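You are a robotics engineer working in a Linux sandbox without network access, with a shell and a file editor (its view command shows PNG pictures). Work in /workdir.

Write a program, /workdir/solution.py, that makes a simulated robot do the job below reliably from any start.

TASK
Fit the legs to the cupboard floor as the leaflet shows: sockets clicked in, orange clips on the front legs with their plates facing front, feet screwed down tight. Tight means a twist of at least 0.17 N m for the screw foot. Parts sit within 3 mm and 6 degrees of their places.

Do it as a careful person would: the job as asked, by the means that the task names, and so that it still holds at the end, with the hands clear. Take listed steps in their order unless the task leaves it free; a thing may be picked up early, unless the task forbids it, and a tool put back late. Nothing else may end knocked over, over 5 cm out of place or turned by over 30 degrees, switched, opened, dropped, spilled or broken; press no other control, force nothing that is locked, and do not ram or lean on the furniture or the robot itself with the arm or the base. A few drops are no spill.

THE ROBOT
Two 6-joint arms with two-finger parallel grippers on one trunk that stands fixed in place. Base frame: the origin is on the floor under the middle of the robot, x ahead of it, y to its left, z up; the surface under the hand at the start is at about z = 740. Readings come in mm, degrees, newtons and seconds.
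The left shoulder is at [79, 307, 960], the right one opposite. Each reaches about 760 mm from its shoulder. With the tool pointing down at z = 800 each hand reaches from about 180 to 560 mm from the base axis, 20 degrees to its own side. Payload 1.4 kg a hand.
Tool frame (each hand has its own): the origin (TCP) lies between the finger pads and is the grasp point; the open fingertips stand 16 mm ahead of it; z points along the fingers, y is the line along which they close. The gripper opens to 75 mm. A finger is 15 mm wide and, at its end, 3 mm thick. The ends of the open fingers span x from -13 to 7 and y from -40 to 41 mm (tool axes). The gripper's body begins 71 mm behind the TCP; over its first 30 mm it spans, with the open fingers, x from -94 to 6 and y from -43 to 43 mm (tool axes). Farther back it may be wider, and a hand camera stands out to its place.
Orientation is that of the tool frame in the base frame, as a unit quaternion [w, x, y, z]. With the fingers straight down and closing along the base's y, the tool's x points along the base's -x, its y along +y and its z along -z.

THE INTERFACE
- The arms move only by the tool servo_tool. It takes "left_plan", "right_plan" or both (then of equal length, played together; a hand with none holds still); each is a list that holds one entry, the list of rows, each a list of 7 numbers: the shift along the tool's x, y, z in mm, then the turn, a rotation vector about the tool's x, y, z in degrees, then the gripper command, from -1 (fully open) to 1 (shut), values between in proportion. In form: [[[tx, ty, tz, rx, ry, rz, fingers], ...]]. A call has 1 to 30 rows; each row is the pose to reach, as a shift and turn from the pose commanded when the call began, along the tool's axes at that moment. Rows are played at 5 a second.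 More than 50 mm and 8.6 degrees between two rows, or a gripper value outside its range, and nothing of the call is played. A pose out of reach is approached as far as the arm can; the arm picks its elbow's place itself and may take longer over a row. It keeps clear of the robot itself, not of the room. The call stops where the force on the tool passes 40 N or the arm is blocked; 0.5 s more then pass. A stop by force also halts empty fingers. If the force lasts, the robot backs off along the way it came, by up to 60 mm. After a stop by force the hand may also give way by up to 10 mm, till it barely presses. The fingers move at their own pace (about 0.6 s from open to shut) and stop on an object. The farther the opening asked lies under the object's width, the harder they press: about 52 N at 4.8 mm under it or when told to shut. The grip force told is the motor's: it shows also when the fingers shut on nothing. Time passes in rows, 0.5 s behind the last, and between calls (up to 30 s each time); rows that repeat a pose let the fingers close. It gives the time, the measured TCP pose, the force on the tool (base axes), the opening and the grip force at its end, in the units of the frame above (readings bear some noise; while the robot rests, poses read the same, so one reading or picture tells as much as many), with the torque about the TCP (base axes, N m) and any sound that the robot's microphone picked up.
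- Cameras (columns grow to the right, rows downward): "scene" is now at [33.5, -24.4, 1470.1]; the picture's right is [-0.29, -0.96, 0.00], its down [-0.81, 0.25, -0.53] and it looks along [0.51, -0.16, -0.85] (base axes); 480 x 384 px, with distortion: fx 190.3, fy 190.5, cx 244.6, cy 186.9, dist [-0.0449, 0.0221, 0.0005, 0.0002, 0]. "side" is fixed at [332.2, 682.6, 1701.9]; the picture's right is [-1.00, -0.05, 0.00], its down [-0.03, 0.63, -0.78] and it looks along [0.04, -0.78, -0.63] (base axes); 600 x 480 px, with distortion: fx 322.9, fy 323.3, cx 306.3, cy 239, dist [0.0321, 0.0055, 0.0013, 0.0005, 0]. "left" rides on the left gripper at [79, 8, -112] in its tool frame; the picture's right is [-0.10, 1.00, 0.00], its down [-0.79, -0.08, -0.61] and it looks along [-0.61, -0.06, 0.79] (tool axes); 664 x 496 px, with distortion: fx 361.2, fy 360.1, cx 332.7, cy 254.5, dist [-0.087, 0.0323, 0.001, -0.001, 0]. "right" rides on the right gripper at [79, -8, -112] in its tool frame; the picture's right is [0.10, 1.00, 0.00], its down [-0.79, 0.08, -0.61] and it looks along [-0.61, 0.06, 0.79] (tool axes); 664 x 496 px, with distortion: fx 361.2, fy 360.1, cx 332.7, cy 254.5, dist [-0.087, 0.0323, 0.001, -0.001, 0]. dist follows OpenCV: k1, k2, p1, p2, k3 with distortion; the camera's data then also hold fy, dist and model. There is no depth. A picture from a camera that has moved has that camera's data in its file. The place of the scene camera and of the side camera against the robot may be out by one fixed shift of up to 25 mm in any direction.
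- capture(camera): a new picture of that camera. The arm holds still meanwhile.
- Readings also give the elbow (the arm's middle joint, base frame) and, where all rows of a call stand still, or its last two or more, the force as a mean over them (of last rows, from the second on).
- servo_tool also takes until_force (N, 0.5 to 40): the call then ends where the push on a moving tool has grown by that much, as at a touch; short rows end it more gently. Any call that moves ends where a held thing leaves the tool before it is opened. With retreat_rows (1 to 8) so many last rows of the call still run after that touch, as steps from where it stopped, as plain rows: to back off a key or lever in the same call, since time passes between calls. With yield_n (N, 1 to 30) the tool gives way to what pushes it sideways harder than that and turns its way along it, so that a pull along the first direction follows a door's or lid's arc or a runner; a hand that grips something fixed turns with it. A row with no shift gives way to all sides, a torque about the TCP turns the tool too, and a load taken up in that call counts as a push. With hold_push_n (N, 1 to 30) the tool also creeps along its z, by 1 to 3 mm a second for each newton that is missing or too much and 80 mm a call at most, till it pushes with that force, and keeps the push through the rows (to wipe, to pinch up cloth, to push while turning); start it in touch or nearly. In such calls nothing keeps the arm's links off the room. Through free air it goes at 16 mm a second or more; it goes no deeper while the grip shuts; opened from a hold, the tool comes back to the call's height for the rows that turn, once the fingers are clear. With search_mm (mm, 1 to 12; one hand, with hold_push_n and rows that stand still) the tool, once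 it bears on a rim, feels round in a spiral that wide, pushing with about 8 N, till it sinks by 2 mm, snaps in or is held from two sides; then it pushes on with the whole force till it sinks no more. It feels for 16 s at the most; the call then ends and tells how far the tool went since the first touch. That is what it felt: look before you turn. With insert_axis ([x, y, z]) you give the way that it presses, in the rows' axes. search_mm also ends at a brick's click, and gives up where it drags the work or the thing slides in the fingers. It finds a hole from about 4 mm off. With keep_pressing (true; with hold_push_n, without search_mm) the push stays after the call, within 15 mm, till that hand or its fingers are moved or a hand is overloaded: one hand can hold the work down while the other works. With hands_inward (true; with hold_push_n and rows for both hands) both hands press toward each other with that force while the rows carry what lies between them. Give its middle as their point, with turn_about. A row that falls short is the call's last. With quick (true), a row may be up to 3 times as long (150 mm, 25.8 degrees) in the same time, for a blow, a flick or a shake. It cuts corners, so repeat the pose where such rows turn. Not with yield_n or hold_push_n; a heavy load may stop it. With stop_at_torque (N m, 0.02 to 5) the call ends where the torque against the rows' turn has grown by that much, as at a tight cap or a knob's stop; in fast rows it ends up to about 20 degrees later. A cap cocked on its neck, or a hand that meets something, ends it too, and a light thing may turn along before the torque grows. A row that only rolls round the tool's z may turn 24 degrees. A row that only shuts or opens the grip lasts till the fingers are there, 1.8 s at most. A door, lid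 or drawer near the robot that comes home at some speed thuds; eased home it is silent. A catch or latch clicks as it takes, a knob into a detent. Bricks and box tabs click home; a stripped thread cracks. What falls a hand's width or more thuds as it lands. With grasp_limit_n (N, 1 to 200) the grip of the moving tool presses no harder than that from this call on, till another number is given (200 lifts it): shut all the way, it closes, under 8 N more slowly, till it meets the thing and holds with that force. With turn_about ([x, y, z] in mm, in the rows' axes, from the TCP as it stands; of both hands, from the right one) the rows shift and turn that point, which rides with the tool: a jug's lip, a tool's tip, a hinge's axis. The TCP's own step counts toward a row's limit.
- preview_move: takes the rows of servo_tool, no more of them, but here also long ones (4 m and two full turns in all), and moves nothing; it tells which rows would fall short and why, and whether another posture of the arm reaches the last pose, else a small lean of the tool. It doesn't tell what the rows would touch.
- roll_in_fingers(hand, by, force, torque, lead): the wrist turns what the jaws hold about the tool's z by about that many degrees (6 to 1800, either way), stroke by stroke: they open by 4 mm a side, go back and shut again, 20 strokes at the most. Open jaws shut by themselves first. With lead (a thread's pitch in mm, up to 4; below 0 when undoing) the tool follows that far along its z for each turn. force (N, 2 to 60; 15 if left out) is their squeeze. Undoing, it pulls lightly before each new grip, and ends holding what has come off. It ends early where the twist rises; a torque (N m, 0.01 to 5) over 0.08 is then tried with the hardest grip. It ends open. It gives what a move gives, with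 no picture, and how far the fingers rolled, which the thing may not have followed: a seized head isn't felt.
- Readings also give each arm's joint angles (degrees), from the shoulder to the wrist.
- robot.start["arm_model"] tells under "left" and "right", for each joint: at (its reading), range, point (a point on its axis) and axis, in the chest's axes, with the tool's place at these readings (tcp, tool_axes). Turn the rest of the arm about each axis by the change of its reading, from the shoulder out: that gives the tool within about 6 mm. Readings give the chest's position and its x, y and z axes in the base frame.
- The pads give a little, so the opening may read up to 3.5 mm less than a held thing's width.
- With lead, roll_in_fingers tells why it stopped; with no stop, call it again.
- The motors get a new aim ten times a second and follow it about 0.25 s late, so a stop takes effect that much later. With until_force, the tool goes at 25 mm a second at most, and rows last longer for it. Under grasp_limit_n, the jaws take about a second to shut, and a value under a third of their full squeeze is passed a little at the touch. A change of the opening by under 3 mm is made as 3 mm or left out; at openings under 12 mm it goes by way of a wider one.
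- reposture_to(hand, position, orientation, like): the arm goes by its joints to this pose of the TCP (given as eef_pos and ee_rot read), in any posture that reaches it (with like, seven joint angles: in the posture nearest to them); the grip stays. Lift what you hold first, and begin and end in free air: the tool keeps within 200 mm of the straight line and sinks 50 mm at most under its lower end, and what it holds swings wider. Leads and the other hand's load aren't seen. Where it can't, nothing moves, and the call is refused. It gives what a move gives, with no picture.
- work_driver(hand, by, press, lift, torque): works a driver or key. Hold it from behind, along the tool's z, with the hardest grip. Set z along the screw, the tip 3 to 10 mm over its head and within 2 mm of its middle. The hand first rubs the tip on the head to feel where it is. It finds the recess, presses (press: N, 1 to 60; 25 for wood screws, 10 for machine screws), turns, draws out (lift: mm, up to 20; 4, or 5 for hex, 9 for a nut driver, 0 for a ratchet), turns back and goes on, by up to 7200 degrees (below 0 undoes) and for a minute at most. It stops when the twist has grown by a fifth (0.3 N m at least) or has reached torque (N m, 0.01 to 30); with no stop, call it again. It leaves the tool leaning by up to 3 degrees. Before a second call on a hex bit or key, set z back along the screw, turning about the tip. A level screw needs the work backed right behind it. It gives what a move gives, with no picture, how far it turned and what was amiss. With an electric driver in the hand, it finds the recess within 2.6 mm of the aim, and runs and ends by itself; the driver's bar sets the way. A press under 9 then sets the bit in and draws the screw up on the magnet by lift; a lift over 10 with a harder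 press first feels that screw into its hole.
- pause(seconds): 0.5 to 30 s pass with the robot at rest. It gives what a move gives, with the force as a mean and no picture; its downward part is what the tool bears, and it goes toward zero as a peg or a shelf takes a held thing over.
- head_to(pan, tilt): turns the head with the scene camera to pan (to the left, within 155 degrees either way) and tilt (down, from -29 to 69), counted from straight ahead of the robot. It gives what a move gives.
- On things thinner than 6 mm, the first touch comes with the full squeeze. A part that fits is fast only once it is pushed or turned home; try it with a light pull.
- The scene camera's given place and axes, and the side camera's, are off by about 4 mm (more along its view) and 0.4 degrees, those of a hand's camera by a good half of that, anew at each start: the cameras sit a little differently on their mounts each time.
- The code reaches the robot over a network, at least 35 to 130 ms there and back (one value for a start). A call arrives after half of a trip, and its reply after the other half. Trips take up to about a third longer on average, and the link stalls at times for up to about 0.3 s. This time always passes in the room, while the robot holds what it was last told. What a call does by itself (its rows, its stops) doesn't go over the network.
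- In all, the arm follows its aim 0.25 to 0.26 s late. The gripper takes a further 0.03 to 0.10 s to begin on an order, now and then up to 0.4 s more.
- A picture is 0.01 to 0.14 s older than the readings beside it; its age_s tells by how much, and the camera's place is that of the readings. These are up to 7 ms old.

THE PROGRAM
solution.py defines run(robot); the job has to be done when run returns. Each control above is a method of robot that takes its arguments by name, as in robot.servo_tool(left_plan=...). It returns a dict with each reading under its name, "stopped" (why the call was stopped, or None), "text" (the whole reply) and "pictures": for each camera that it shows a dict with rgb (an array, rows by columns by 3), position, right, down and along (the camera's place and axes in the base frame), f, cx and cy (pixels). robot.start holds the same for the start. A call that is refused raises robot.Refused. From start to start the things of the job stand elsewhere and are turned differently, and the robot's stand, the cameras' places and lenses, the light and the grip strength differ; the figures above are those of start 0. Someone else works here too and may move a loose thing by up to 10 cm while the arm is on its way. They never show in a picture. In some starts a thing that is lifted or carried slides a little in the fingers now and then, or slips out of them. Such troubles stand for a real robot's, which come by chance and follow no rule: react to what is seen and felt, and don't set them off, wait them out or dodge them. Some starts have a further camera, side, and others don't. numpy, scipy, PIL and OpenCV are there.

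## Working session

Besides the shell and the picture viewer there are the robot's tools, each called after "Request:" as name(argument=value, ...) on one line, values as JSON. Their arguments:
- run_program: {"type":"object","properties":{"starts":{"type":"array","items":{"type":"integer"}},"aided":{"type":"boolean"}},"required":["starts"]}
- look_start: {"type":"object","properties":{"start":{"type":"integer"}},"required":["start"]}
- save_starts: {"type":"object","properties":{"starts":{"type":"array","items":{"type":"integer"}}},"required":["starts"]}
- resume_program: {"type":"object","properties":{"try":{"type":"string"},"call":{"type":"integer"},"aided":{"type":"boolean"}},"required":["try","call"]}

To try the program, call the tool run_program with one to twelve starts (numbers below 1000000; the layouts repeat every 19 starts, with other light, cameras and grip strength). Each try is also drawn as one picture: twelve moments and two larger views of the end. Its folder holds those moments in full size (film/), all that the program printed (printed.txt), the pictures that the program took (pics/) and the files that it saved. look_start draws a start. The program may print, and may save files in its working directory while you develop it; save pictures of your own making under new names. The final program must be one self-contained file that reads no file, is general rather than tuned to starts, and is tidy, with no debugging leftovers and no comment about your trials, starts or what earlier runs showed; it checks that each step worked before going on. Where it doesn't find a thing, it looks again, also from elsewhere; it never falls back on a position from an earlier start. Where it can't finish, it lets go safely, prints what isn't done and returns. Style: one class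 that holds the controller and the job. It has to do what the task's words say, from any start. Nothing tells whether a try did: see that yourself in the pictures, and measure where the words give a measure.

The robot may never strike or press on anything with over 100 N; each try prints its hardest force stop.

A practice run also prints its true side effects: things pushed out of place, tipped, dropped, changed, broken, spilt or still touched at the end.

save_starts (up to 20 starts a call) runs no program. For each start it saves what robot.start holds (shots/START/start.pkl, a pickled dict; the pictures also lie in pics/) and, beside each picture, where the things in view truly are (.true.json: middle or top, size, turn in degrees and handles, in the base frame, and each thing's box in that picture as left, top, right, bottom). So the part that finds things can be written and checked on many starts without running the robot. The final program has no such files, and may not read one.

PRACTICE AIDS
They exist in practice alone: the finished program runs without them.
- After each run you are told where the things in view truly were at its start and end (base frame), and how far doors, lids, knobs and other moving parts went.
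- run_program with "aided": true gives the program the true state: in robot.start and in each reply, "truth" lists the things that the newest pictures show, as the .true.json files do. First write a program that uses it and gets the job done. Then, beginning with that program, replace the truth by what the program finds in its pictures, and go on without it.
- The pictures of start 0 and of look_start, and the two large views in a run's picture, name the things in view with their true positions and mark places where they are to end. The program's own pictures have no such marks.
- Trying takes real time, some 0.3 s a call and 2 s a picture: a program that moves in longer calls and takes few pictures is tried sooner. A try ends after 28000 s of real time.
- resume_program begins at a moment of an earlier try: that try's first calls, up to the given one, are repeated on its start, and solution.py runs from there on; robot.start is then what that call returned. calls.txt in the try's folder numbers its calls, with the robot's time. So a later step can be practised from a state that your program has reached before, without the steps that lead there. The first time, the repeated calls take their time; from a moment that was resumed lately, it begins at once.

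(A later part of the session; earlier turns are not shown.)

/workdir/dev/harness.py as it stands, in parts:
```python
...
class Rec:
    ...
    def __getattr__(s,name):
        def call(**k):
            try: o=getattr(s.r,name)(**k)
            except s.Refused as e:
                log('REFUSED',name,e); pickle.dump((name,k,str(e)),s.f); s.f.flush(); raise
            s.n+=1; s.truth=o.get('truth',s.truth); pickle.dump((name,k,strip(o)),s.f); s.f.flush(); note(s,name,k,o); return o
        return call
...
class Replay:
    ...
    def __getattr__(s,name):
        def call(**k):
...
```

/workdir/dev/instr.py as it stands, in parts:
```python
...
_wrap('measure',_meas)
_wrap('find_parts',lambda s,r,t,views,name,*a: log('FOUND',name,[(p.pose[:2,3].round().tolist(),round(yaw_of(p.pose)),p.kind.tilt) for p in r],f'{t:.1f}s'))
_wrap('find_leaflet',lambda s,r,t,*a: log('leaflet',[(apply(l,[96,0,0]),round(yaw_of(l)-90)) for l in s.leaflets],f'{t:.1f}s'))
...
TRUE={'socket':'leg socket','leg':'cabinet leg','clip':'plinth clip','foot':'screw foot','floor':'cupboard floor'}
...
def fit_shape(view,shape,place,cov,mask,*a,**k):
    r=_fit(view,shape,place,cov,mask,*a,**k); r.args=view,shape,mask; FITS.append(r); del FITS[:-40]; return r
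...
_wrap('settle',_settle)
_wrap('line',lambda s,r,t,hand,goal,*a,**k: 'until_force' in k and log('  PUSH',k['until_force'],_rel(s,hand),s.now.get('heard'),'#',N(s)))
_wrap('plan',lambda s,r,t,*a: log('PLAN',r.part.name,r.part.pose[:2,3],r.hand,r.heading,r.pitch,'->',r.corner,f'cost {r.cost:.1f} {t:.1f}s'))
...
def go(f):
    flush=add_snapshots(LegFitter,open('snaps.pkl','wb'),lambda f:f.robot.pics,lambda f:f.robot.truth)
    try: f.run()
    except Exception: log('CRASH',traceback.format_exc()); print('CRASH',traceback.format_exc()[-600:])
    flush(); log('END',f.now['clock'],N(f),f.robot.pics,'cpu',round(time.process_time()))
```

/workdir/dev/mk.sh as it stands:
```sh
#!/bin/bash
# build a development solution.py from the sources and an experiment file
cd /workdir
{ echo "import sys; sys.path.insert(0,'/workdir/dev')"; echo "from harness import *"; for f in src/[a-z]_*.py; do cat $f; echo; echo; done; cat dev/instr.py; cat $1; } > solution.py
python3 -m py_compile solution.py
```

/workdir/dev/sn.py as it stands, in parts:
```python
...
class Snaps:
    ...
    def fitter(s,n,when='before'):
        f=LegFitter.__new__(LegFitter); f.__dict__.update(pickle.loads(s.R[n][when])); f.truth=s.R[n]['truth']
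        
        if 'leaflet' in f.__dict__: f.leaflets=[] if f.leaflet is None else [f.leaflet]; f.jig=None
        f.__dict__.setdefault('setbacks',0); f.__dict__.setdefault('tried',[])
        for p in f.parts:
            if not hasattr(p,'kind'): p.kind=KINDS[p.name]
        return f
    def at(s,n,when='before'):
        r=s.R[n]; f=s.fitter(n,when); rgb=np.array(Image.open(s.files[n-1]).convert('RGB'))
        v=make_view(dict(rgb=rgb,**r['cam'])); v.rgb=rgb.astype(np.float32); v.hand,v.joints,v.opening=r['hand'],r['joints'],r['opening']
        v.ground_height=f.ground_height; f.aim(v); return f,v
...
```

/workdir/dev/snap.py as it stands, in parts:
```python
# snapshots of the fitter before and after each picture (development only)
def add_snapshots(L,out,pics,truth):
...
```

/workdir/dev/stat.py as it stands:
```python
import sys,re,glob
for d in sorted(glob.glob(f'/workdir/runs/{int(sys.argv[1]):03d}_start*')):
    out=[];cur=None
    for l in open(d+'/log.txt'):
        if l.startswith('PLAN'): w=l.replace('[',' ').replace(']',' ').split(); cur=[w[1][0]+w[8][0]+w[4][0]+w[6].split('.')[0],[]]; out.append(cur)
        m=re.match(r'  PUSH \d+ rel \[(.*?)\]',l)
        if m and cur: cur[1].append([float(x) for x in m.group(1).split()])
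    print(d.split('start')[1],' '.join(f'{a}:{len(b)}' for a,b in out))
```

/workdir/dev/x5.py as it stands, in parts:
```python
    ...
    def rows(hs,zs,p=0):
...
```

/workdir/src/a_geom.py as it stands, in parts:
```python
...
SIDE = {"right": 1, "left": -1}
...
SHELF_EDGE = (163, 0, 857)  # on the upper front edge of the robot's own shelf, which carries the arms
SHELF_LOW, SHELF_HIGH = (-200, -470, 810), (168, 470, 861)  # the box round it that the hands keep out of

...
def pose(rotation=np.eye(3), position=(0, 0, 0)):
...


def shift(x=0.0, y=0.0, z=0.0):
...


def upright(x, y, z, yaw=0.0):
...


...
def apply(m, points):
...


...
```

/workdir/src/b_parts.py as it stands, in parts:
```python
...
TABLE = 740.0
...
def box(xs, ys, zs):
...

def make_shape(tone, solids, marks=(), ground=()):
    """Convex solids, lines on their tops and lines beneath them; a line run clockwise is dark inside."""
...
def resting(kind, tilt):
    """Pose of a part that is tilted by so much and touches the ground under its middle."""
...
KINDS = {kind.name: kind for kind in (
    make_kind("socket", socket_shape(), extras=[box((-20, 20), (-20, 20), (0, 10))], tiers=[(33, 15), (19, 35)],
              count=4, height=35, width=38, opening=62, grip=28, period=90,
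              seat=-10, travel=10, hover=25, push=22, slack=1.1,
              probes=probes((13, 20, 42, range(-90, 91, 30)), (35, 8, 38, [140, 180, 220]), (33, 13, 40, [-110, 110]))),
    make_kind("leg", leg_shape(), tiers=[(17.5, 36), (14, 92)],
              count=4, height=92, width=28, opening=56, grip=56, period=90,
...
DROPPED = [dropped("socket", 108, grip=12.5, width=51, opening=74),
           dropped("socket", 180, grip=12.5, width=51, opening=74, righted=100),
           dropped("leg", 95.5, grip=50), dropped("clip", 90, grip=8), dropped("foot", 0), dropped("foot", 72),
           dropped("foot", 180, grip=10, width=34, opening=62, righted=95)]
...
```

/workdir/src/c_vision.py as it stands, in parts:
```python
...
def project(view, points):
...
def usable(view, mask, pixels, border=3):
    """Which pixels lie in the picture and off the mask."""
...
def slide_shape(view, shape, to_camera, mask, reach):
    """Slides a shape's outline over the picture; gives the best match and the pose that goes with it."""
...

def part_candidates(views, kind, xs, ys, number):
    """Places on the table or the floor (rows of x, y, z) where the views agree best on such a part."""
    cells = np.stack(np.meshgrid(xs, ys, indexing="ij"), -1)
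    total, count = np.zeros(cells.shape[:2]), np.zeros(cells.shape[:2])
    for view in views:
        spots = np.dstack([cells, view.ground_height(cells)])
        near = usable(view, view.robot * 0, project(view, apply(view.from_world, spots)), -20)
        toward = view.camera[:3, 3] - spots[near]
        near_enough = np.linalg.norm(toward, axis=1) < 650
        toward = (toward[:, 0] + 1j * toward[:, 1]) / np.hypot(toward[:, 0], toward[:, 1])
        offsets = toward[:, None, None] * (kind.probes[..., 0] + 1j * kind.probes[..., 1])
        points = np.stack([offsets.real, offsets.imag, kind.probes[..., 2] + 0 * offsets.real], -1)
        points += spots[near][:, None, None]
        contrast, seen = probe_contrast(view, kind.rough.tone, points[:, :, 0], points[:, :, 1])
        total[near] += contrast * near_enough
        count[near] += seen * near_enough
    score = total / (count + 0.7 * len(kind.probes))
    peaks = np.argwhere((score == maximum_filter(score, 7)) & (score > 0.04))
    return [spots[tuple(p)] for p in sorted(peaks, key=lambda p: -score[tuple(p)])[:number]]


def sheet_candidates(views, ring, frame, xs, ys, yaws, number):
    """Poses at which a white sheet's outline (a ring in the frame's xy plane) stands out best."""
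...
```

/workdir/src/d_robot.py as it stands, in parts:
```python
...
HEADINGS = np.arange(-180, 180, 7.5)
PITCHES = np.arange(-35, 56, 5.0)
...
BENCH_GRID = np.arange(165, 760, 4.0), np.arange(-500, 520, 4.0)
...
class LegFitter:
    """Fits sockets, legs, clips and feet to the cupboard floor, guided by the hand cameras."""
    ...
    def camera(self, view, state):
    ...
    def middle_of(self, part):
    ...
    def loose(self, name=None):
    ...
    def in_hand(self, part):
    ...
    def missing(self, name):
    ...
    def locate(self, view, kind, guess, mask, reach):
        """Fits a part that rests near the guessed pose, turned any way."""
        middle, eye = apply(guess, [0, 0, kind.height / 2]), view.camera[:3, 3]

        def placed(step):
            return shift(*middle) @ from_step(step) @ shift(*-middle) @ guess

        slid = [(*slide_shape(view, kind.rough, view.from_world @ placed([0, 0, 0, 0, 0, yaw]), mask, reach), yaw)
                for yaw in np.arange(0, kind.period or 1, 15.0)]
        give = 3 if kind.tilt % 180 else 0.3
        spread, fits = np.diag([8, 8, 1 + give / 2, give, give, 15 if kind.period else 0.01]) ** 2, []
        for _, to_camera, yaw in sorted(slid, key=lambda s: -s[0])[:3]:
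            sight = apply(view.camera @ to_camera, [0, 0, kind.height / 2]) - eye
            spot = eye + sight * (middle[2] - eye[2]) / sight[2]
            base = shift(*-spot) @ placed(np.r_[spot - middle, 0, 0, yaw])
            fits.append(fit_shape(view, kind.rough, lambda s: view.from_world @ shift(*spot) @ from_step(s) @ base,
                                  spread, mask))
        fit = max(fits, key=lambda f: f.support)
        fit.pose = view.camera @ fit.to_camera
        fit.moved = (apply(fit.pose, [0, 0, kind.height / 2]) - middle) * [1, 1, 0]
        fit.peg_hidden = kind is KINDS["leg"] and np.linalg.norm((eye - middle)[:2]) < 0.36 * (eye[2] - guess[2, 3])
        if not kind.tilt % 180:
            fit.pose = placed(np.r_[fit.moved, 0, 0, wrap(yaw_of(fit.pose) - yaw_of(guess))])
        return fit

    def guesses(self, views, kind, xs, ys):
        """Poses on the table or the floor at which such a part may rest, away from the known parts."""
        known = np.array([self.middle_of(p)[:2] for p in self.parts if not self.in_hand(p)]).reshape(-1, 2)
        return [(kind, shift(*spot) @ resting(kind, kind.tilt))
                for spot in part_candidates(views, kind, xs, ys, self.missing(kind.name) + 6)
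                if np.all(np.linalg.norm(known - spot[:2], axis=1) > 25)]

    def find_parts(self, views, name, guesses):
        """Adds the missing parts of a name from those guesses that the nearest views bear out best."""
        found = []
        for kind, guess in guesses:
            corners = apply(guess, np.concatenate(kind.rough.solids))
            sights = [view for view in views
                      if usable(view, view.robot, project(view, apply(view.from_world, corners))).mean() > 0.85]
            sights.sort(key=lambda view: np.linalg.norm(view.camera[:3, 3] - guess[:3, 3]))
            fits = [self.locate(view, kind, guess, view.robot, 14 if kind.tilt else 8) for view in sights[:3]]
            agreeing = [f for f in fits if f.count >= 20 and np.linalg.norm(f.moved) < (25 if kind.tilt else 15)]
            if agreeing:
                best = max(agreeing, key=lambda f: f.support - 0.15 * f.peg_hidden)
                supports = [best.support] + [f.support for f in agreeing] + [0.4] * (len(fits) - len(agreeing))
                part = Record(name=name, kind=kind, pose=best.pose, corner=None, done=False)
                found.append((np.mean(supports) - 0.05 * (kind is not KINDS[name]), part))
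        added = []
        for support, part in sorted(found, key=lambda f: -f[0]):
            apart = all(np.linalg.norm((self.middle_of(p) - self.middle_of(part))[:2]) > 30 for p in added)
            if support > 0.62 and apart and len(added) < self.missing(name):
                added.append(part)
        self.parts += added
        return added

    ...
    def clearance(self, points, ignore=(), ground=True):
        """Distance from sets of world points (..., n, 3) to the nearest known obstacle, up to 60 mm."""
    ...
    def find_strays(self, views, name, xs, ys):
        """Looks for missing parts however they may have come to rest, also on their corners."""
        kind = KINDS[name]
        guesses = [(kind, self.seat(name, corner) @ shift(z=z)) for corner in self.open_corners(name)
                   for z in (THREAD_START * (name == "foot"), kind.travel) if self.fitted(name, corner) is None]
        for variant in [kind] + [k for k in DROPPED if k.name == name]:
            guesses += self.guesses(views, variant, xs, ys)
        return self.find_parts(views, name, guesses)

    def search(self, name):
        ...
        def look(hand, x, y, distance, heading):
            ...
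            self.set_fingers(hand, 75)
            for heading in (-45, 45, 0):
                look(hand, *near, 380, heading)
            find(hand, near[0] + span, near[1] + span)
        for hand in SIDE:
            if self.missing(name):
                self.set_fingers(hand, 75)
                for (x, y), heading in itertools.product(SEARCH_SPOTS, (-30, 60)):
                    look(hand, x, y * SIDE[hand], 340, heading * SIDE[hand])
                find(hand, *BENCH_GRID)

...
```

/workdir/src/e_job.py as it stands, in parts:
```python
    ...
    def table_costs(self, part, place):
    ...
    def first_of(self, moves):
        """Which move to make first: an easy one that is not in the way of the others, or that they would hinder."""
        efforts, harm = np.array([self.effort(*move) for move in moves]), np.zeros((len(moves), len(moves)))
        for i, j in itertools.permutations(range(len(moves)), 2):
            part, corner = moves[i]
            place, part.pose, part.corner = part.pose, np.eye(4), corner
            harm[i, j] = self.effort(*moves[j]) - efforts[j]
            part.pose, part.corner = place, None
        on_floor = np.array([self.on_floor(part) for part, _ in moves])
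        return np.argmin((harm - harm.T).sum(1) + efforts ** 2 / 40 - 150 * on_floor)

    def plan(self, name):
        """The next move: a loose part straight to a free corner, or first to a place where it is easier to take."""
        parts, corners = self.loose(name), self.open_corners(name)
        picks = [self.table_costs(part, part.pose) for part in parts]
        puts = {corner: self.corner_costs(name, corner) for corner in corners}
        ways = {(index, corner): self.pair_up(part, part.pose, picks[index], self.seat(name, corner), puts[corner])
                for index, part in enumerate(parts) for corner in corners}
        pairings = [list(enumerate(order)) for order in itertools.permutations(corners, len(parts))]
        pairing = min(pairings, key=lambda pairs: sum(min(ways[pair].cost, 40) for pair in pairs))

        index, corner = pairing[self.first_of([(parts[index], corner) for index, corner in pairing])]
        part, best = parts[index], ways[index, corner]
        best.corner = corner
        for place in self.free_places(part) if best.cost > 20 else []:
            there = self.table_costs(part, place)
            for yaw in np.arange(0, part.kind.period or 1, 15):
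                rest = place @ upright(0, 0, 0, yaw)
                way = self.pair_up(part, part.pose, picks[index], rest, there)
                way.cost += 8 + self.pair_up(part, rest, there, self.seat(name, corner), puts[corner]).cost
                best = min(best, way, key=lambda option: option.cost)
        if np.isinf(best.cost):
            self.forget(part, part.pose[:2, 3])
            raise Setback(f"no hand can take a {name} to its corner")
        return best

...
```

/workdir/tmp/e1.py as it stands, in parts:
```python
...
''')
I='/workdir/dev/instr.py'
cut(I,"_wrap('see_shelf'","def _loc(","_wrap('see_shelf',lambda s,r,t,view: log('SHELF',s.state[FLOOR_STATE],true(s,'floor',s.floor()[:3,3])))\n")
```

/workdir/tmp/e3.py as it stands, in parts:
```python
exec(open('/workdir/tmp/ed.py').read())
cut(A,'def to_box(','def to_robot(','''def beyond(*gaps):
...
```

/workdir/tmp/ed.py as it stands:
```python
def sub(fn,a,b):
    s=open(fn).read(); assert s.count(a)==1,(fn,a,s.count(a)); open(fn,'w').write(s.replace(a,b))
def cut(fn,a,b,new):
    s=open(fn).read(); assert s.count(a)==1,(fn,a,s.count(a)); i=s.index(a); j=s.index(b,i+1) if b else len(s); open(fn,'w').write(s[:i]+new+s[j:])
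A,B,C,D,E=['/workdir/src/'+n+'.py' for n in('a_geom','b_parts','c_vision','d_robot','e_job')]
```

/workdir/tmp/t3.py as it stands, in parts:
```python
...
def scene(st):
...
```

```bash
cd /workdir; cat > tmp/e4.py <<'E'
exec(open('/workdir/tmp/ed.py').read())
sub(A,"SHELF_LOW, SHELF_HIGH =","SHADE_REACH = 215  # nearer to the shelf than this, a part may stand in its shadow\nSHELF_LOW, SHELF_HIGH =")
sub(B,"tiers=[(17.5, 36), (14, 92)]","tiers=[(19, 36), (17, 92)]")
sub(D,"""        middle, eye = apply(guess, [0, 0, kind.height / 2]), view.camera[:3, 3]

""","""        middle, eye = apply(guess, [0, 0, kind.height / 2]), view.camera[:3, 3]
        shape = kind.rough
        if shape.tone == "dark" and middle[0] < SHADE_REACH:  # its lit top may be brighter than the shadow
            shape = make_shape("either", shape.solids, shape.marks)

""")
sub(D,"slide_shape(view, kind.rough, view.from_world @ placed","slide_shape(view, shape, view.from_world @ placed")
sub(D,"fits.append(fit_shape(view, kind.rough, lambda","fits.append(fit_shape(view, shape, lambda")
sub(E,"efforts ** 2 / 40","(efforts / 13) ** 3")
sub(E,"""        best.corner = corner
""","""        best.corner = corner
        best.cost += 25 * (name == "leg" and part.pose[0, 3] < SHADE_REACH)  # its peg doesn't show in the shadow
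""")
E
python3 tmp/e4.py; cat > tmp/t63.py <<'E'
exec(open('/workdir/dev/sn.py').read())
S=Snaps(20,52); k=KINDS['leg']
for ns in ([76,77,78],range(79,87),range(95,103),[9,11]):
    V=[S.at(n,'after')[1] for n in ns]; f=S.fitter(ns[-1],'after')
    for v in V: v.ground_height=f.ground_height
    print([v.camera[:3,3].round().astype(int).tolist() for v in V])
    print([c[:2].astype(int).tolist() for c in part_candidates(V,k,*BENCH_GRID,12)])
    print([round(usable(v,v.robot,project(v,apply(v.from_world@upright(181,-175,740),np.concatenate(k.rough.solids)))).mean(),2) for v in V])
    print([p.pose[:2,3] for p in f.find_parts(V,'leg',[(k,upright(181,-175,740))])])
E
python3 tmp/t63.py
```

```text
[[182, -195, 1120], [195, -231, 1116], [154, -184, 1119]]
[[277, 68], [429, 88], [285, 88], [169, -192], [301, -128], [169, -76], [169, -112], [169, -140], [169, -28], [169, -44], [169, 32], [169, 68]]
[np.float64(0.97), np.float64(0.96), np.float64(0.79)]
[array([ 180.4, -175.1])]
[[177, -46, 1066], [214, -223, 1052], [349, -32, 1008], [448, -255, 1024], [381, -250, 1025], [428, -469, 1025], [222, -339, 1077], [213, -472, 1053]]
[[445, 104], [305, -120], [285, 84], [173, -136], [165, -184], [173, -40], [173, -76], [181, -184], [169, -348], [181, -160], [173, -280], [461, -120]]
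[np.float64(0.94), np.float64(0.94), np.float64(0.0), np.float64(0.0), np.float64(0.0), np.float64(0.0), np.float64(0.0), np.float64(0.15)]
[array([ 180.1, -175.4])]
[[180, -46, 1063], [214, -222, 1053], [350, -33, 1009], [447, -256, 1022], [381, -248, 1024], [426, -470, 1024], [223, -338, 1076], [212, -473, 1054]]
[[305, -124], [445, 104], [273, 76], [173, -132], [173, -52], [165, -184], [173, -84], [181, -184], [181, -160], [169, -348], [169, -276], [173, -292]]
[np.float64(0.97), np.float64(0.94), np.float64(0.0), np.float64(0.0), np.float64(0.0), np.float64(0.0), np.float64(0.0), np.float64(0.11)]
[array([ 180.3, -175.7])]
[[178, -346, 1093], [214, -261, 1114]]
[[313, -216], [237, -224], [181, -192], [477, -268], [477, -264], [481, -264], [485, -268], [485, -264], [489, -268], [489, -264], [225, -312], [173, -92]]
[np.float64(0.92), np.float64(0.97)]
[array([ 180.3, -178.6])]
```

```bash
cd /workdir; cat > tmp/e5.py <<'E'
exec(open('/workdir/tmp/ed.py').read())
sub(C,"def part_candidates(views, kind, xs, ys, number):","def part_candidates(views, kind, xs, ys):")
sub(C,'''"""Places on the table or the floor (rows of x, y, z) where the views agree best on such a part."""''','''"""Places on the table or the floor where the views agree on such a part, the best first."""''')
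sub(C,"key=lambda p: -score[tuple(p)])[:number]]\n\n\ndef sheet","key=lambda p: -score[tuple(p)])]\n\n\ndef sheet")
cut(D,"        known = np.array([self.middle_of(p)[:2]","    def find_parts(",'''        taken, guesses = [self.middle_of(p) for p in self.parts if not self.in_hand(p)], []
        for spot in part_candidates(views, kind, xs, ys):
            if all(np.linalg.norm((other - spot)[:2]) > 22 for other in taken):
                taken.append(spot)
                guesses.append((kind, shift(*spot) @ resting(kind, kind.tilt)))
        return guesses[:self.missing(kind.name) + 6]

''')
sub(D,"""        for variant in [kind] + [k for k in DROPPED if k.name == name]:
""","""        if kind.shape.tone == "dark" and xs[0] < SHADE_REACH:  # no dark part stands out in the shelf's shadow
            spots = box([SHELF_HIGH[0] + 17], ys[::4], [TABLE])
            guesses += [(kind, shift(*spot)) for spot in spots if self.clearance(spot[None] + [0, 0, 30]) > 10]
        for variant in [kind] + [k for k in DROPPED if k.name == name]:
""")
sub(D,"look(hand, x, y * SIDE[hand], 340, heading * SIDE[hand])","look(hand, x, y * SIDE[hand], 340, (heading - 20 * (self.setbacks % 4)) * SIDE[hand])")
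E
python3 tmp/e5.py; cat > tmp/t63.py <<'E'
exec(open('/workdir/dev/sn.py').read())
S=Snaps(20,52); k=KINDS['leg']
for ns in ([76,77,78],range(79,87),range(87,95),range(95,103),[9,11]):
    V=[S.at(n,'after')[1] for n in ns]; f=S.fitter(94,'after')
    for v in V: v.ground_height=f.ground_height
    t=time.time(); print([(p.pose[:2,3],p.kind.tilt) for p in f.find_strays(V,'leg',*BENCH_GRID)],round(time.time()-t))
E
python3 tmp/t63.py; (python3 tmp/t40.py 20 52 28 40 > tmp/o1.txt & python3 tmp/t40.py 20 42 46 22 > tmp/o2.txt; wait); cat tmp/o1.txt tmp/o2.txt; python3 tmp/t3.py 14 2 5 4 9
```

```text
[(array([ 180.3, -175.2]), 0)] 3
[(array([ 180.1, -175.4]), 0)] 3
[] 3
[(array([ 180.3, -175.7]), 0)] 3
[(array([ 315.5, -215.2]), 0)] 2
52 True [0.6 1.9 0.4] l4/1 l1/1 l3/1 l3/-3 s3/-0 s3/-0 s3/0 s3/0 c4/-0 c3/-0 f3/-0 f4/-0 f3/-0 f2/0 leaflets 2 jig [290.5 490.5] 15s
28 True [ 0.9  0.1 -0.3] l2/-0 l3/-1 l2/0 l4/-2 s1/-0 s1/-0 s1/-0 s1/-0 c3/1 c4/-0 f3/0 f2/-0 f3/-0 f2/-0 leaflets 2 jig [387.9 438.8] 15s
40 True [-1.2  2.5  0.3] l1/-2 l1/-0 l4/0 l2/-2 s4/0 s5/0 s4/0 s4/1 c3/0 c2/0 f5/-0 f4/-0 f6/-0 f3/0 leaflets 2 jig [286.6 386.8] 14s
42 True [ 3.7 -7.3 -1.3] l3/-2 l6/-2 l13/-2 l4/-2 s10/-1 s12/-1 s14/-1 s10/-1 c8/-1 c6/-2 f16/-0 f16/0 f14/-0 f10/-0 leaflets 2 jig [294.5 539.3] 14s
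46 True [ 0.3 -2.3 -0.8] l8/-0 l3/1 l6/-0 l2/-0 s3/-1 s3/0 s4/-0 s3/0 c2/-0 c9/-1 f4/0 f2/-0 f5/-0 f3/-0 leaflets 2 jig [287.4 537.7] 14s
22 True [ 0.2 -1.1 -0. ] l2/3 l2/1 l2/1 l3/-1 s0/0 s1/-0 s2/0 s0/-0 c3/-0 c2/-0 f3/-0 f2/-0 f1/-0 f2/-0 leaflets 2 jig [335.5 388.3] 15s
14 [367.  -9. -84.] s: l20>2(1) l20>1(1) r30>3(2) l-5>0(4) | l: r10>0(2) r20>3(2) r30>2(2) r-20>None(23) r15>1(2) | c: r15>0(2) r-10>1(7) | f: l20>2(1)[l0 150] l35>3(3)[r5 150] l20>1(2)[r0 150] l-20>0(8)[l0 150] 31s
2 [ 327. -108.  -86.] s: l20>2(1) r20>3(1) l25>1(2) l-5>0(4) | l: r15>3(1) r20>0(1) r25>2(1) r-20>None(18) r15>1(2) | c: r15>0(2) r-10>1(5) | f: l20>2(1)[l5 150] r30>3(2)[r0 150] l30>1(3)[r0 150] l-10>0(6)[r0 150] 28s
5 [345. -15. -90.] s: l25>3(2) l20>1(1) l15>2(2) l-5>0(4) | l: l30>2(2) r20>3(1) r20>0(1) r-20>None(18) r15>1(1) | c: r20>0(2) r5>1(2) | f: l20>1(1)[r0 150] l20>2(2)[l0 150] l35>3(3)[r0 150] l-20>0(9)[l0 150] 31s
4 [345.  35. -90.] s: l15>2(2) l25>3(1) l20>1(1) l-15>0(6) | l: l25>2(2) r20>0(1) r20>3(1) r10>1(2) | c: r20>0(2) r5>1(3) | f: l20>1(1)[r0 150] l25>3(2)[r5 150] l15>2(2)[l0 150] l-30>0(12)[l0 150] 28s
9 [440. -52. -88.] s: l20>0(1) l25>2(1) l30>1(2) r25>3(2) | l: r20>0(1) r25>3(1) r35>2(3) r15>1(2) | c: r20>1(1) r20>0(2) | f: l25>2(2)[l30 120] l35>1(3)[r0 150] l5>0(5)[l0 150] r35>3(3)[r15 142] 20s
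```

```bash
cd /workdir; grep SHELF runs/020_start*/log.txt | cut -c1-120; cat > tmp/t64.py <<'E'
__name__='x'; exec(open('/workdir/tmp/t3.py').read())
f=scene(14)
for p,c in zip(f.loose('socket'),range(4)): p.corner=c; p.pose=np.eye(4); p.done=True
L=sorted(f.loose('leg'),key=lambda p:p.pose[0,3]); A=L[0]
def show():
    c=f.table_costs(A,A.pose)['right']; print(PITCHES[:10]); 
    for i in range(20,29): print(HEADINGS[i],c[i,:10].round())
L[1].corner=3; L[1].pose=np.eye(4); show()
L[2].corner=1; L[2].pose=np.eye(4); show()
E
python3 tmp/t64.py
```

```text
runs/020_start22/log.txt:SHELF [ 356.4 -121.2  -88.2] ([356.0, -118.0, 749.0], -88.0, 0)
runs/020_start22/log.txt:SHELF [ 356.2 -118.1  -88.1] ([356.0, -118.0, 749.0], -88.0, 0)
runs/020_start28/log.txt:SHELF [441.6 -55.5 -88.7] ([440.0, -52.0, 749.0], -88.0, 0)
runs/020_start28/log.txt:SHELF [440.9 -51.2 -88.3] ([440.0, -52.0, 749.0], -88.0, 0)
runs/020_start40/log.txt:SHELF [ 325.6 -106.7  -85.6] ([327.0, -108.0, 749.0], -86.0, 0)
runs/020_start40/log.txt:SHELF [ 325.6 -103.8  -85.6] ([327.0, -108.0, 749.0], -86.0, 0)
runs/020_start42/log.txt:SHELF [349.4  23.7 -91.3] ([346.0, 35.0, 749.0], -90.0, 0)
runs/020_start42/log.txt:SHELF [349.9  28.7 -91.4] ([346.0, 35.0, 749.0], -90.0, 0)
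runs/020_start46/log.txt:SHELF [302.7  34.7 -88.4] ([300.0, 40.0, 749.0], -87.0, 0)
runs/020_start46/log.txt:SHELF [299.9  39.3 -87.7] ([300.0, 40.0, 749.0], -87.0, 0)
runs/020_start52/log.txt:SHELF [368.6 -13.  -84.1] ([367.0, -9.0, 749.0], -84.0, 0)
runs/020_start52/log.txt:SHELF [367.6  -5.6 -83.6] ([367.0, -9.0, 749.0], -84.0, 0)
[-35. -30. -25. -20. -15. -10.  -5.   0.   5.  10.]
-30.0 [inf 24. inf inf inf inf inf inf inf inf]
-22.5 [21. 21. 20. 21. inf inf inf inf inf inf]
-15.0 [16. 16. 16. 18. 20. 22. inf inf inf inf]
-7.5 [14. 14. 12. 13. 15. 18. 18. 24. inf inf]
0.0 [inf 18. 14.  9. 11. 13. 14. 14. 19. inf]
7.5 [inf inf 22. 13. 15. 17. 18. 24. inf inf]
15.0 [inf inf inf inf 20. 21. inf inf inf inf]
22.5 [22. 22. 20. 20. inf inf inf inf inf inf]
30.0 [24. 24. inf inf inf inf inf inf inf inf]
[-35. -30. -25. -20. -15. -10.  -5.   0.   5.  10.]
-30.0 [23. 24. inf inf inf inf inf inf inf inf]
-22.5 [21. 21. 20. 21. inf inf inf inf inf inf]
-15.0 [16. 16. 16. 18. 20. 22. inf inf inf inf]
-7.5 [inf inf inf inf inf 25. 18. 24. inf inf]
0.0 [inf inf inf inf inf 18. 14. 14. 19. inf]
7.5 [inf inf inf inf 24. 17. 18. 24. inf inf]
15.0 [inf inf 24. 20. 20. 21. inf inf inf inf]
22.5 [inf inf 20. 20. inf inf inf inf inf inf]
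30.0 [inf inf inf inf inf inf inf inf inf inf]
```

```bash
cd /workdir; python3 dev/stat.py 20; n=$(grep -n "SETBACK" runs/020_start42/log.txt | head -1 | cut -d: -f1); sed -n $((n-14)),$((n+22))p runs/020_start42/log.txt | cut -c1-170 | grep -v -E "measure|^  #"; python3 tmp/t59.py 20
```

```text
22 s0l20:2 s3r20:1 s2l25:1 s1r5:3 l3r20:1 l0r15:1 l2r25:1 l1r10:1 c0r15:1 c1r0:1 f2l25:1 f0l20:1 f3r25:1 f1l45:1
28 s0l20:1 s2l25:1 s1l30:1 s3r25:1 l0r20:1 l3r25:1 l2r35:1 l1r15:1 c1r20:1 c0r20:1 f2l25:1 f3r35:1 f1l35:2 f0l5:1
40 s2l20:1 s3r20:1 s1l25:5 s0l-10:1 l0r15:1 l2r20:2 l3r15:1 l1r-5:1 c0r15:1 c1r-10:1 f2l20:1 f3r30:1 f1l30:0 f1l30:1 f0l-10:1
42 s3l25:1 s1l20:1 s2l15:1 s0l-10:1 l2l25:1 l0r20:1 l3r20:1 l1r10:1 c0r20:1 c0l15:1 c1r0:1 f1l25:1 f3l30:1 f2l20:1 f0l-25:1
46 s3l20:1 s2l20:1 s1l0:1 s0l-5:1 l2l20:1 l0r15:1 l3r25:1 l1r0:1 c0r15:1 c1r5:1 f2l20:1 f1l20:1 f3l30:1 f0l-30:1
52 s2l20:0 s2l20:1 s1l20:2 s3r25:0 s3r30:1 s0l-5:2 l1r10:1 l2r25:1 l0r15:1 l3r-5:0 lNr-20:0 l3r-5:0 lNl5:0
   held p69 sup 0.91/1 n 170 [ 0.   0.   0.1 -0.  -0.   0.  -0.1]
   settle True [-0.8  0.3 -0.2] [ 0.3 -0.2 -0.2] rel [-0.1 -0.7 60.8] yaw 3.1 tilt 0.4 # 236
   held p70 sup 0.93/1 n 170 [ 0.  0. -0. -0.  0.  0.  0.]
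   settle True [-0.1 -0.2 -0.3] [ 0.1 -0.1 -0. ] rel [ 0.2 -0.1 57.7] yaw 3.0 tilt 0.2 # 241
  PUSH 14 rel [ 0.5  1.4 -1.2] yaw 3.0 tilt 0.3 snap # 242
  INSPECT p71 clip 0 True sup 1.00 n 75 [ 0.1  0.9 -1.2 -0.6  0.1 -2.4] z -1.2 yaw 0.6 true ([263.0, 139.0, 807.0], -90.0, 0) -90.0
SETBACK the clip does not sit right # 245 p 71 354.0
CHECKPOINT 246 355.6 clip
PLAN clip [278.5 132.8] left 0.0 15.0 -> 0 cost 1.6 1.6s
   locate p72 clip 0 sup 1.00 n 78 [ 0.4 -0.1  0. ] -0.1 true ([263.0, 139.0, 807.0], -90.0, 0)
  PUSH 16  snap # 251
   settle True [0.3 0.2 0.3] [-0.  -0.2  0.2]  # 251
   held p73 sup 1.00/1 n 64 [ 0.3 -0.  -1.5  0.  -0.1 -0.  -0.1]
PICKED left clip w 34.8 # 254 372.9
STROKES (0,) left 0.0 15.0 -135.0
   held p74 sup 1.00/1 n 177 [-0.  -0.   0.   0.  -0.2 -0.  -0. ]
   settle True [-0.2 -0.1  1.1] [0.  0.1 0.1] rel [ 0.1 -0.3 62.1] yaw 2.9 tilt 0.1 # 257
   held p75 sup 0.99/1 n 177 [-0.  0. -0. -0. -0.  0.  0.]
   settle True [-0.2 -0.1 -0.2] [ 0.1  0.1 -0. ] rel [ 0.2 -0.2 57.8] yaw 3.0 tilt 0.2 # 259
  PUSH 14 rel [ 0.9  0.7 -0.1] yaw 3.0 tilt 0.1 snap # 260
  INSPECT p76 clip 0 True sup 0.99 n 75 [-0.4  0.  -0.7 -0.6 -0.  -0. ] z -0.7 yaw 3.0 true ([262.0, 139.0, 807.0], -87.0, 0) -90.0
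CHECKPOINT 263 384.4 clip
PLAN clip [ 285.3 -253.7] right 37.5 0.0 -> 1 cost 3.4 0.5s
```

```bash
cd /workdir; cat dev/harness.py | head -70
```

```text
# development wrapper: logs calls, records replies, replays them offline
import os,sys,pickle,glob,time,traceback
import numpy as np
from PIL import Image
np.set_printoptions(precision=1,suppress=True,linewidth=200)
LOG=[None]
def log(*a):
    if LOG[0] is None: LOG[0]=open('log.txt','a',buffering=1)
    print(*a,file=LOG[0])
def strip(o):
    o=dict(o); o['pictures']={k:{a:b for a,b in p.items() if a!='rgb'} for k,p in o.get('pictures',{}).items()}; return o
STD=('clock','left_','right_','chest','head','right joints','left joints')
class Rec:
    def __init__(s,r):
        s.r=r; s.base=0; s.start=r.start; s.Refused=r.Refused; s.n=0; s.truth=r.start.get('truth'); s.f=open('calls.pkl','wb'); s.pics=0
        pickle.dump(('start',{},dict(r.start)),s.f)
    def __getattr__(s,name):
        def call(**k):
            try: o=getattr(s.r,name)(**k)
            except s.Refused as e:
                log('REFUSED',name,e); pickle.dump((name,k,str(e)),s.f); s.f.flush(); raise
            s.n+=1; s.truth=o.get('truth',s.truth); pickle.dump((name,k,strip(o)),s.f); s.f.flush(); note(s,name,k,o); return o
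        return call
def note(s,name,k,o):
    if name=='capture': s.pics+=1; return
    extra=[l for l in o['text'].split('\n') if not l.startswith(STD) and not l.startswith('truth')]
    opts={a:(np.round(b,2).tolist() if isinstance(b,(list,float)) else b) for a,b in k.items() if not a.endswith('plan')}
    if extra or opts or o['stopped']:
        h='left' if 'left_plan' in k or k.get('hand')=='left' else 'right'
        log(f'  #{s.n} t={o.get("clock")}',name[:5],h[0],opts,'F',o.get(h+'_contact_force'),'Tz',o.get(h+'_ft_torque',[0]*3)[2],'w',o.get(h+'_gripper_width'),o.get(h+'_grasp_force'),'|',' '.join(extra)[:300])
class Replay:
    class Refused(Exception): pass
    class End(BaseException): pass
    def __init__(s,d,upto=10**9):
        s.f=open(d+'/calls.pkl','rb'); s.start=pickle.load(s.f)[2]; s.n=0; s.truth=s.start.get('truth'); s.upto=upto
        s.files=sorted((p for p in glob.glob(d+'/pics/*.png') if int(os.path.basename(p).split('_')[0])>0),key=lambda p:int(os.path.basename(p).split('_')[0])); s.pics=0
    def __getattr__(s,name):
        def call(**k):
            while True:
                try: n,k0,o=pickle.load(s.f)
                except EOFError: raise s.End()
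                if not isinstance(o,str): s.n+=1
                if s.n>s.upto: raise s.End()
                if n==name: break
                print('replay diverged at',s.n,n,name); raise s.End()
            if isinstance(o,str): raise s.Refused(o)
            for c in o['pictures']: o['pictures'][c]['rgb']=np.array(Image.open(s.files[s.pics]).convert('RGB'))
            s.truth=o.get('truth',s.truth); note(s,name,k,o); return o
        return call
def source():
    return '\n\n'.join(open(f).read() for f in sorted(glob.glob('/workdir/src/[a-z]_*.py')))
def rundir(run,st='*'): return glob.glob(f'/workdir/runs/{int(run):03d}_start{st}')[0]
```

```bash
cd /workdir; cat > dev/x7.py <<'E'
class Dropper(Rec):
    """lets a carried part go now and then, to exercise the recovery"""
    def servo_tool(s,**k):
        f=s.fitter; h='left' if 'left_plan' in k else 'right'; p=f.held[h]; call=Rec.__getattr__(s,'servo_tool'); rows=k[h+'_plan'][0]
        if p is not None and len(k)==1 and len(rows)>=6 and p.kind is KINDS[p.name] and id(p.spread)!=0:
            done=sum(q.name==p.name and q.corner is not None for q in f.parts)
            if (p.name,done) in s.todo:
                s.todo.remove((p.name,done)); i=int(s.rng.integers(2,len(rows))); w=1-(p.kind.width+7)/37.5
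                part=[list(r) for r in rows[:i+1]]+[list(rows[i])]*2
                part=part[:i]+[r[:6]+[w] for r in part[i:]]
                call(**{h+'_plan':[part[:30]]}); o=call(**{h+'_plan':[[[0.]*6+[1.]]]}); log('DROPPED',p.name,o[h+'_eef_pos'],'#',s.n); return o
        return call(**k)
def run(robot):
    r=Dropper(robot); r.rng=np.random.default_rng(int(abs(sum(robot.start['right_eef_pos'])*10+robot.start['pictures']['left']['rgb'].sum())))
    r.todo=[(n,int(r.rng.integers(KINDS[n].count))) for n in KINDS]
    r.fitter=LegFitter(r); go(r.fitter)
E
python3 - <<'E'
exec(open('/workdir/tmp/ed.py').read())
sub('/workdir/dev/instr.py',"'until_force' in k and log(","'until_force' in k and (s.held[hand] is not None or not r) and log(")
sub('/workdir/dev/instr.py',"for p in r],f'{t:.1f}s'))","for p in r],f'{t:.1f}s',[(x['centre'],x['tilt']) for x in s.robot.truth or [] if x['name']==TRUE[name] and (x['tilt'] or not r)] if s.robot.pics>22 else ''))")
E
dev/mk.sh dev/x7.py
```

```text
(no output)
```

Request:
run_program(starts=[25,26,29,31], aided=true)

```text
start 25: the program ran to its end; ended at 972 s after 604 calls; force stops 0; side effects: none; picture: runs/021_start25/film.png
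truly, at the start (base frame, mm): cupboard floor middle [406.0, 30.0, 749.0], turned -85.0 degrees; cabinet leg middle [310.0, -208.0, 786.0], turned -87.0 degrees; cabinet leg middle [395.0, -179.0, 786.0], turned -87.0 degrees; cabinet leg middle [601.0, -97.0, 786.0], turned -49.0 degrees; cabinet leg middle [602.0, -163.0, 786.0], turned -41.0 degrees; plinth clip middle [381.0, -245.0, 748.0], turned -74.0 degrees; plinth clip middle [481.0, -261.0, 748.0], turned -122.0 degrees; leg socket middle [303.0, 255.0, 757.0], turned -109.0 degrees; screw foot middle [295.0, 359.0, 756.0], turned 161.0 degrees; leg socket middle [390.0, 254.0, 757.0], turned 139.0 degrees; screw foot middle [380.0, 332.0, 756.0], turned -93.0 degrees; leg socket middle [471.0, 291.0, 757.0], turned -96.0 degrees; screw foot middle [526.0, 420.0, 756.0], turned 19.0 degrees; leg socket middle [575.0, 281.0, 757.0], turned -104.0 degrees; screw foot middle [687.0, 404.0, 756.0], turned 127.0 degrees; star knob middle [386.0, 540.0, 832.0], turned -90.0 degrees
truly, at the end (base frame, mm): cupboard floor middle [407.0, 30.0, 749.0], turned -85.0 degrees; cabinet leg middle [481.0, 142.0, 809.0], turned -85.0 degrees; cabinet leg middle [341.0, -81.0, 809.0], turned -85.0 degrees; cabinet leg middle [501.0, -215.0, 756.0], turned -67.0 degrees; cabinet leg middle [322.0, 127.0, 809.0], turned 5.0 degrees; plinth clip middle [381.0, -245.0, 748.0], turned -74.0 degrees; plinth clip middle [484.0, -275.0, 748.0], turned -140.0 degrees; leg socket middle [322.0, 127.0, 766.0], turned -85.0 degrees; screw foot middle [295.0, 359.0, 756.0], turned 161.0 degrees; leg socket middle [501.0, -67.0, 765.0], turned 95.0 degrees; screw foot middle [380.0, 332.0, 756.0], turned -93.0 degrees; leg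 socket middle [481.0, 142.0, 765.0], turned -85.0 degrees; screw foot middle [526.0, 420.0, 756.0], turned 19.0 degrees; leg socket middle [341.0, -82.0, 766.0], turned -175.0 degrees; screw foot middle [687.0, 404.0, 756.0], turned 127.0 degrees; star knob middle [386.0, 540.0, 832.0], turned -90.0 degrees
Trying again: a socket slipped out of the fingers.
Trying again: a leg slipped out of the fingers.
Trying again: a leg can't be found.
Trying again: a leg can't be found.
Trying again: a leg can't be found.
Trying again: a leg can't be found.
Trying again: a leg can't be found.
Trying again: a leg can't be found.
Trying again: no hand can stand a fallen leg up.
Trying again: no hand can stand a fallen leg up.
Trying again: no hand can stand a fallen leg up.
Not done: 1 x leg, 2 x clip, 4 x foot

start 26: the program ran to its end; ended at 840 s after 545 calls; force stops 0; side effects: none; picture: runs/021_start26/film.png
truly, at the start (base frame, mm): cupboard floor middle [327.0, 40.0, 749.0], turned -87.0 degrees; cabinet leg middle [217.0, -215.0, 786.0], turned -82.0 degrees; cabinet leg middle [318.0, -158.0, 786.0], turned -110.0 degrees; cabinet leg middle [380.0, -154.0, 786.0], turned -69.0 degrees; cabinet leg middle [460.0, -200.0, 786.0], turned -58.0 degrees; plinth clip middle [302.0, -254.0, 748.0], turned -90.0 degrees; plinth clip middle [373.0, -258.0, 748.0], turned -109.0 degrees; screw foot middle [463.0, 431.0, 756.0], turned 132.0 degrees; leg socket middle [305.0, 254.0, 757.0], turned -76.0 degrees; screw foot middle [249.0, 349.0, 756.0], turned -175.0 degrees; leg socket middle [392.0, 279.0, 757.0], turned -95.0 degrees; screw foot middle [366.0, 379.0, 756.0], turned -53.0 degrees; leg socket middle [470.0, 264.0, 757.0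], turned -108.0 degrees; screw foot middle [630.0, 310.0, 756.0], turned -39.0 degrees; star knob middle [286.0, 540.0, 832.0], turned -90.0 degrees; bridge bar middle [311.0, 540.0, 816.0], turned -90.0 degrees
truly, at the end (base frame, mm): cupboard floor middle [328.0, 40.0, 749.0], turned -87.0 degrees; cabinet leg middle [217.0, -215.0, 786.0], turned -82.0 degrees; cabinet leg middle [318.0, -158.0, 786.0], turned -110.0 degrees; cabinet leg middle [380.0, -154.0, 786.0], turned -69.0 degrees; cabinet leg middle [460.0, -200.0, 786.0], turned -58.0 degrees; plinth clip middle [302.0, -254.0, 748.0], turned -90.0 degrees; plinth clip middle [373.0, -258.0, 748.0], turned -109.0 degrees; leg socket middle [408.0, 225.0, 764.0], turned -177.0 degrees; screw foot middle [463.0, 431.0, 756.0], turned 132.0 degrees; leg socket middle [407.0, 149.0, 766.0], turned -87.0 degrees; screw foot middle [249.0, 349.0, 756.0], turned -175.0 degrees; leg socket middle [257.0, -68.0, 766.0], turned -177.0 degrees; screw foot middle [366.0, 379.0, 756.0], turned -53.0 degrees; leg socket middle [417.0, -61.0, 766.0], turned -177.0 degrees; screw foot middle [630.0, 310.0, 756.0], turned -39.0 degrees; star knob middle [286.0, 540.0, 832.0], turned -90.0 degrees
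Trying again: a socket is not where it was.
Trying again: a socket slipped out of the fingers.
Trying again: no hand can stand a fallen socket up.
Trying again: a socket can't be found.
Trying again: a socket is not where it was.
Trying again: a socket can't be found.
Trying again: no hand can stand a fallen socket up.
Trying again: a socket can't be found.
Trying again: no hand can stand a fallen socket up.
Trying again: a socket can't be found.
Not done: 1 x socket, 4 x leg, 2 x clip, 4 x foot

start 29: the program ran to its end; ended at 1555 s after 1036 calls; force stops 0; side effects: none; picture: runs/021_start29/film.png
truly, at the start (base frame, mm): cupboard floor middle [417.0, 19.0, 749.0], turned -91.0 degrees; cabinet leg middle [270.0, -199.0, 786.0], turned -103.0 degrees; cabinet leg middle [337.0, -175.0, 786.0], turned 31.0 degrees; cabinet leg middle [585.0, -106.0, 786.0], turned -74.0 degrees; cabinet leg middle [574.0, -187.0, 786.0], turned -55.0 degrees; plinth clip middle [397.0, -264.0, 748.0], turned -56.0 degrees; plinth clip middle [505.0, -197.0, 748.0], turned -158.0 degrees; leg socket middle [293.0, 237.0, 757.0], turned -97.0 degrees; screw foot middle [318.0, 337.0, 756.0], turned 130.0 degrees; leg socket middle [411.0, 247.0, 757.0], turned -103.0 degrees; screw foot middle [422.0, 344.0, 756.0], turned -107.0 degrees; leg socket middle [493.0, 241.0, 757.0], turned -112.0 degrees; screw foot middle [535.0, 388.0, 756.0], turned -18.0 degrees; leg socket middle [663.0, 189.0, 757.0], turned -105.0 degrees; screw foot middle [670.0, 330.0, 756.0], turned -120.0 degrees; star knob middle [386.0, 540.0, 832.0], turned -90.0 degrees
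truly, at the end (base frame, mm): cupboard floor middle [417.0, 20.0, 749.0], turned -91.0 degrees; cabinet leg middle [503.0, 124.0, 809.0], turned -2.0 degrees; cabinet leg middle [341.0, -85.0, 809.0], turned 88.0 degrees; cabinet leg middle [501.0, -86.0, 809.0], turned -92.0 degrees; plinth clip middle [335.0, 126.0, 807.0], turned -93.0 degrees; leg socket middle [343.0, 125.0, 765.0], turned 179.0 degrees; screw foot middle [343.0, 125.0, 848.0], turned 68.0 degrees; leg socket middle [341.0, -85.0, 765.0], turned 179.0 degrees; screw foot middle [503.0, 124.0, 848.0], turned -137.0 degrees; leg socket middle [501.0, -86.0, 766.0], turned 179.0 degrees; screw foot middle [341.0, -85.0, 848.0], turned -79.0 degrees; leg socket middle [503.0, 124.0, 765.0], turned -91.0 degrees; screw foot middle [501.0, -86.0, 848.0], turned 161.0 degrees; star knob middle [386.0, 540.0, 832.0], turned -90.0 degrees; bridge bar middle [411.0, 540.0, 816.0], turned -90.0 degrees; cracked roller middle [386.0, 540.0, 789.0], turned -90.0 degrees
Trying again: a socket slipped out of the fingers.
Trying again: a leg slipped out of the fingers.
Trying again: a leg can't be found.
Trying again: a clip slipped out of the fingers.
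Trying again: a foot slipped out of the fingers.
All legs are fitted.

start 31: the program ran to its end; ended at 1148 s after 698 calls; force stops 0; side effects: none; picture: runs/021_start31/film.png
truly, at the start (base frame, mm): cupboard floor middle [445.0, -69.0, 749.0], turned -90.0 degrees; cabinet leg middle [237.0, -252.0, 786.0], turned -89.0 degrees; cabinet leg middle [378.0, -274.0, 786.0], turned -94.0 degrees; cabinet leg middle [439.0, -266.0, 786.0], turned -91.0 degrees; cabinet leg middle [530.0, -264.0, 786.0], turned -69.0 degrees; plinth clip middle [277.0, -327.0, 748.0], turned -31.0 degrees; plinth clip middle [532.0, -347.0, 748.0], turned -142.0 degrees; leg socket middle [263.0, 10.0, 757.0], turned -110.0 degrees; screw foot middle [321.0, 235.0, 756.0], turned 143.0 degrees; leg socket middle [246.0, 95.0, 757.0], turned -91.0 degrees; screw foot middle [422.0, 270.0, 756.0], turned -13.0 degrees; leg socket middle [422.0, 177.0, 757.0], turned 172.0 degrees; screw foot middle [641.0, 234.0, 756.0], turned -27.0 degrees; leg socket middle [534.0, 135.0, 757.0], turned -95.0 degrees; screw foot middle [552.0, 208.0, 756.0], turned 99.0 degrees; star knob middle [336.0, 440.0, 832.0], turned -90.0 degrees
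truly, at the end (base frame, mm): cupboard floor middle [445.0, -69.0, 749.0], turned -90.0 degrees; cabinet leg middle [370.0, -175.0, 809.0], turned 1.0 degrees; cabinet leg middle [369.0, 35.0, 809.0], turned -90.0 degrees; cabinet leg middle [530.0, -174.0, 809.0], turned -89.0 degrees; cabinet leg middle [566.0, -306.0, 756.0], turned 118.0 degrees; plinth clip middle [277.0, -327.0, 748.0], turned -31.0 degrees; plinth clip middle [532.0, -347.0, 748.0], turned -142.0 degrees; leg socket middle [530.0, -174.0, 765.0], turned -180.0 degrees; screw foot middle [321.0, 235.0, 756.0], turned 143.0 degrees; leg socket middle [370.0, -175.0, 765.0], turned 0.0 degrees; screw foot middle [422.0, 270.0, 756.0], turned -13.0 degrees; leg socket middle [369.0, 35.0, 765.0], turned -180.0 degrees; screw foot middle [641.0, 234.0, 756.0], turned -27.0 degrees; leg socket middle [529.0, 36.0, 766.0], turned -90.0 degrees; screw foot middle [552.0, 208.0, 756.0], turned 99.0 degrees; star knob middle [336.0, 440.0, 832.0], turned -90.0 degrees
Trying again: a socket slipped out of the fingers.
Trying again: a leg slipped out of the fingers.
Trying again: a leg can't be found.
Trying again: a leg can't be found.
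Trying again: no hand can stand a fallen leg up.
Trying again: no hand can stand a fallen leg up.
Trying again: a leg can't be found.
Trying again: a leg can't be found.
Trying again: a leg can't be found.
Trying again: no hand can stand a fallen leg up.
Trying again: a leg is not where it was.
Not done: 1 x leg, 2 x clip, 4 x foot
```

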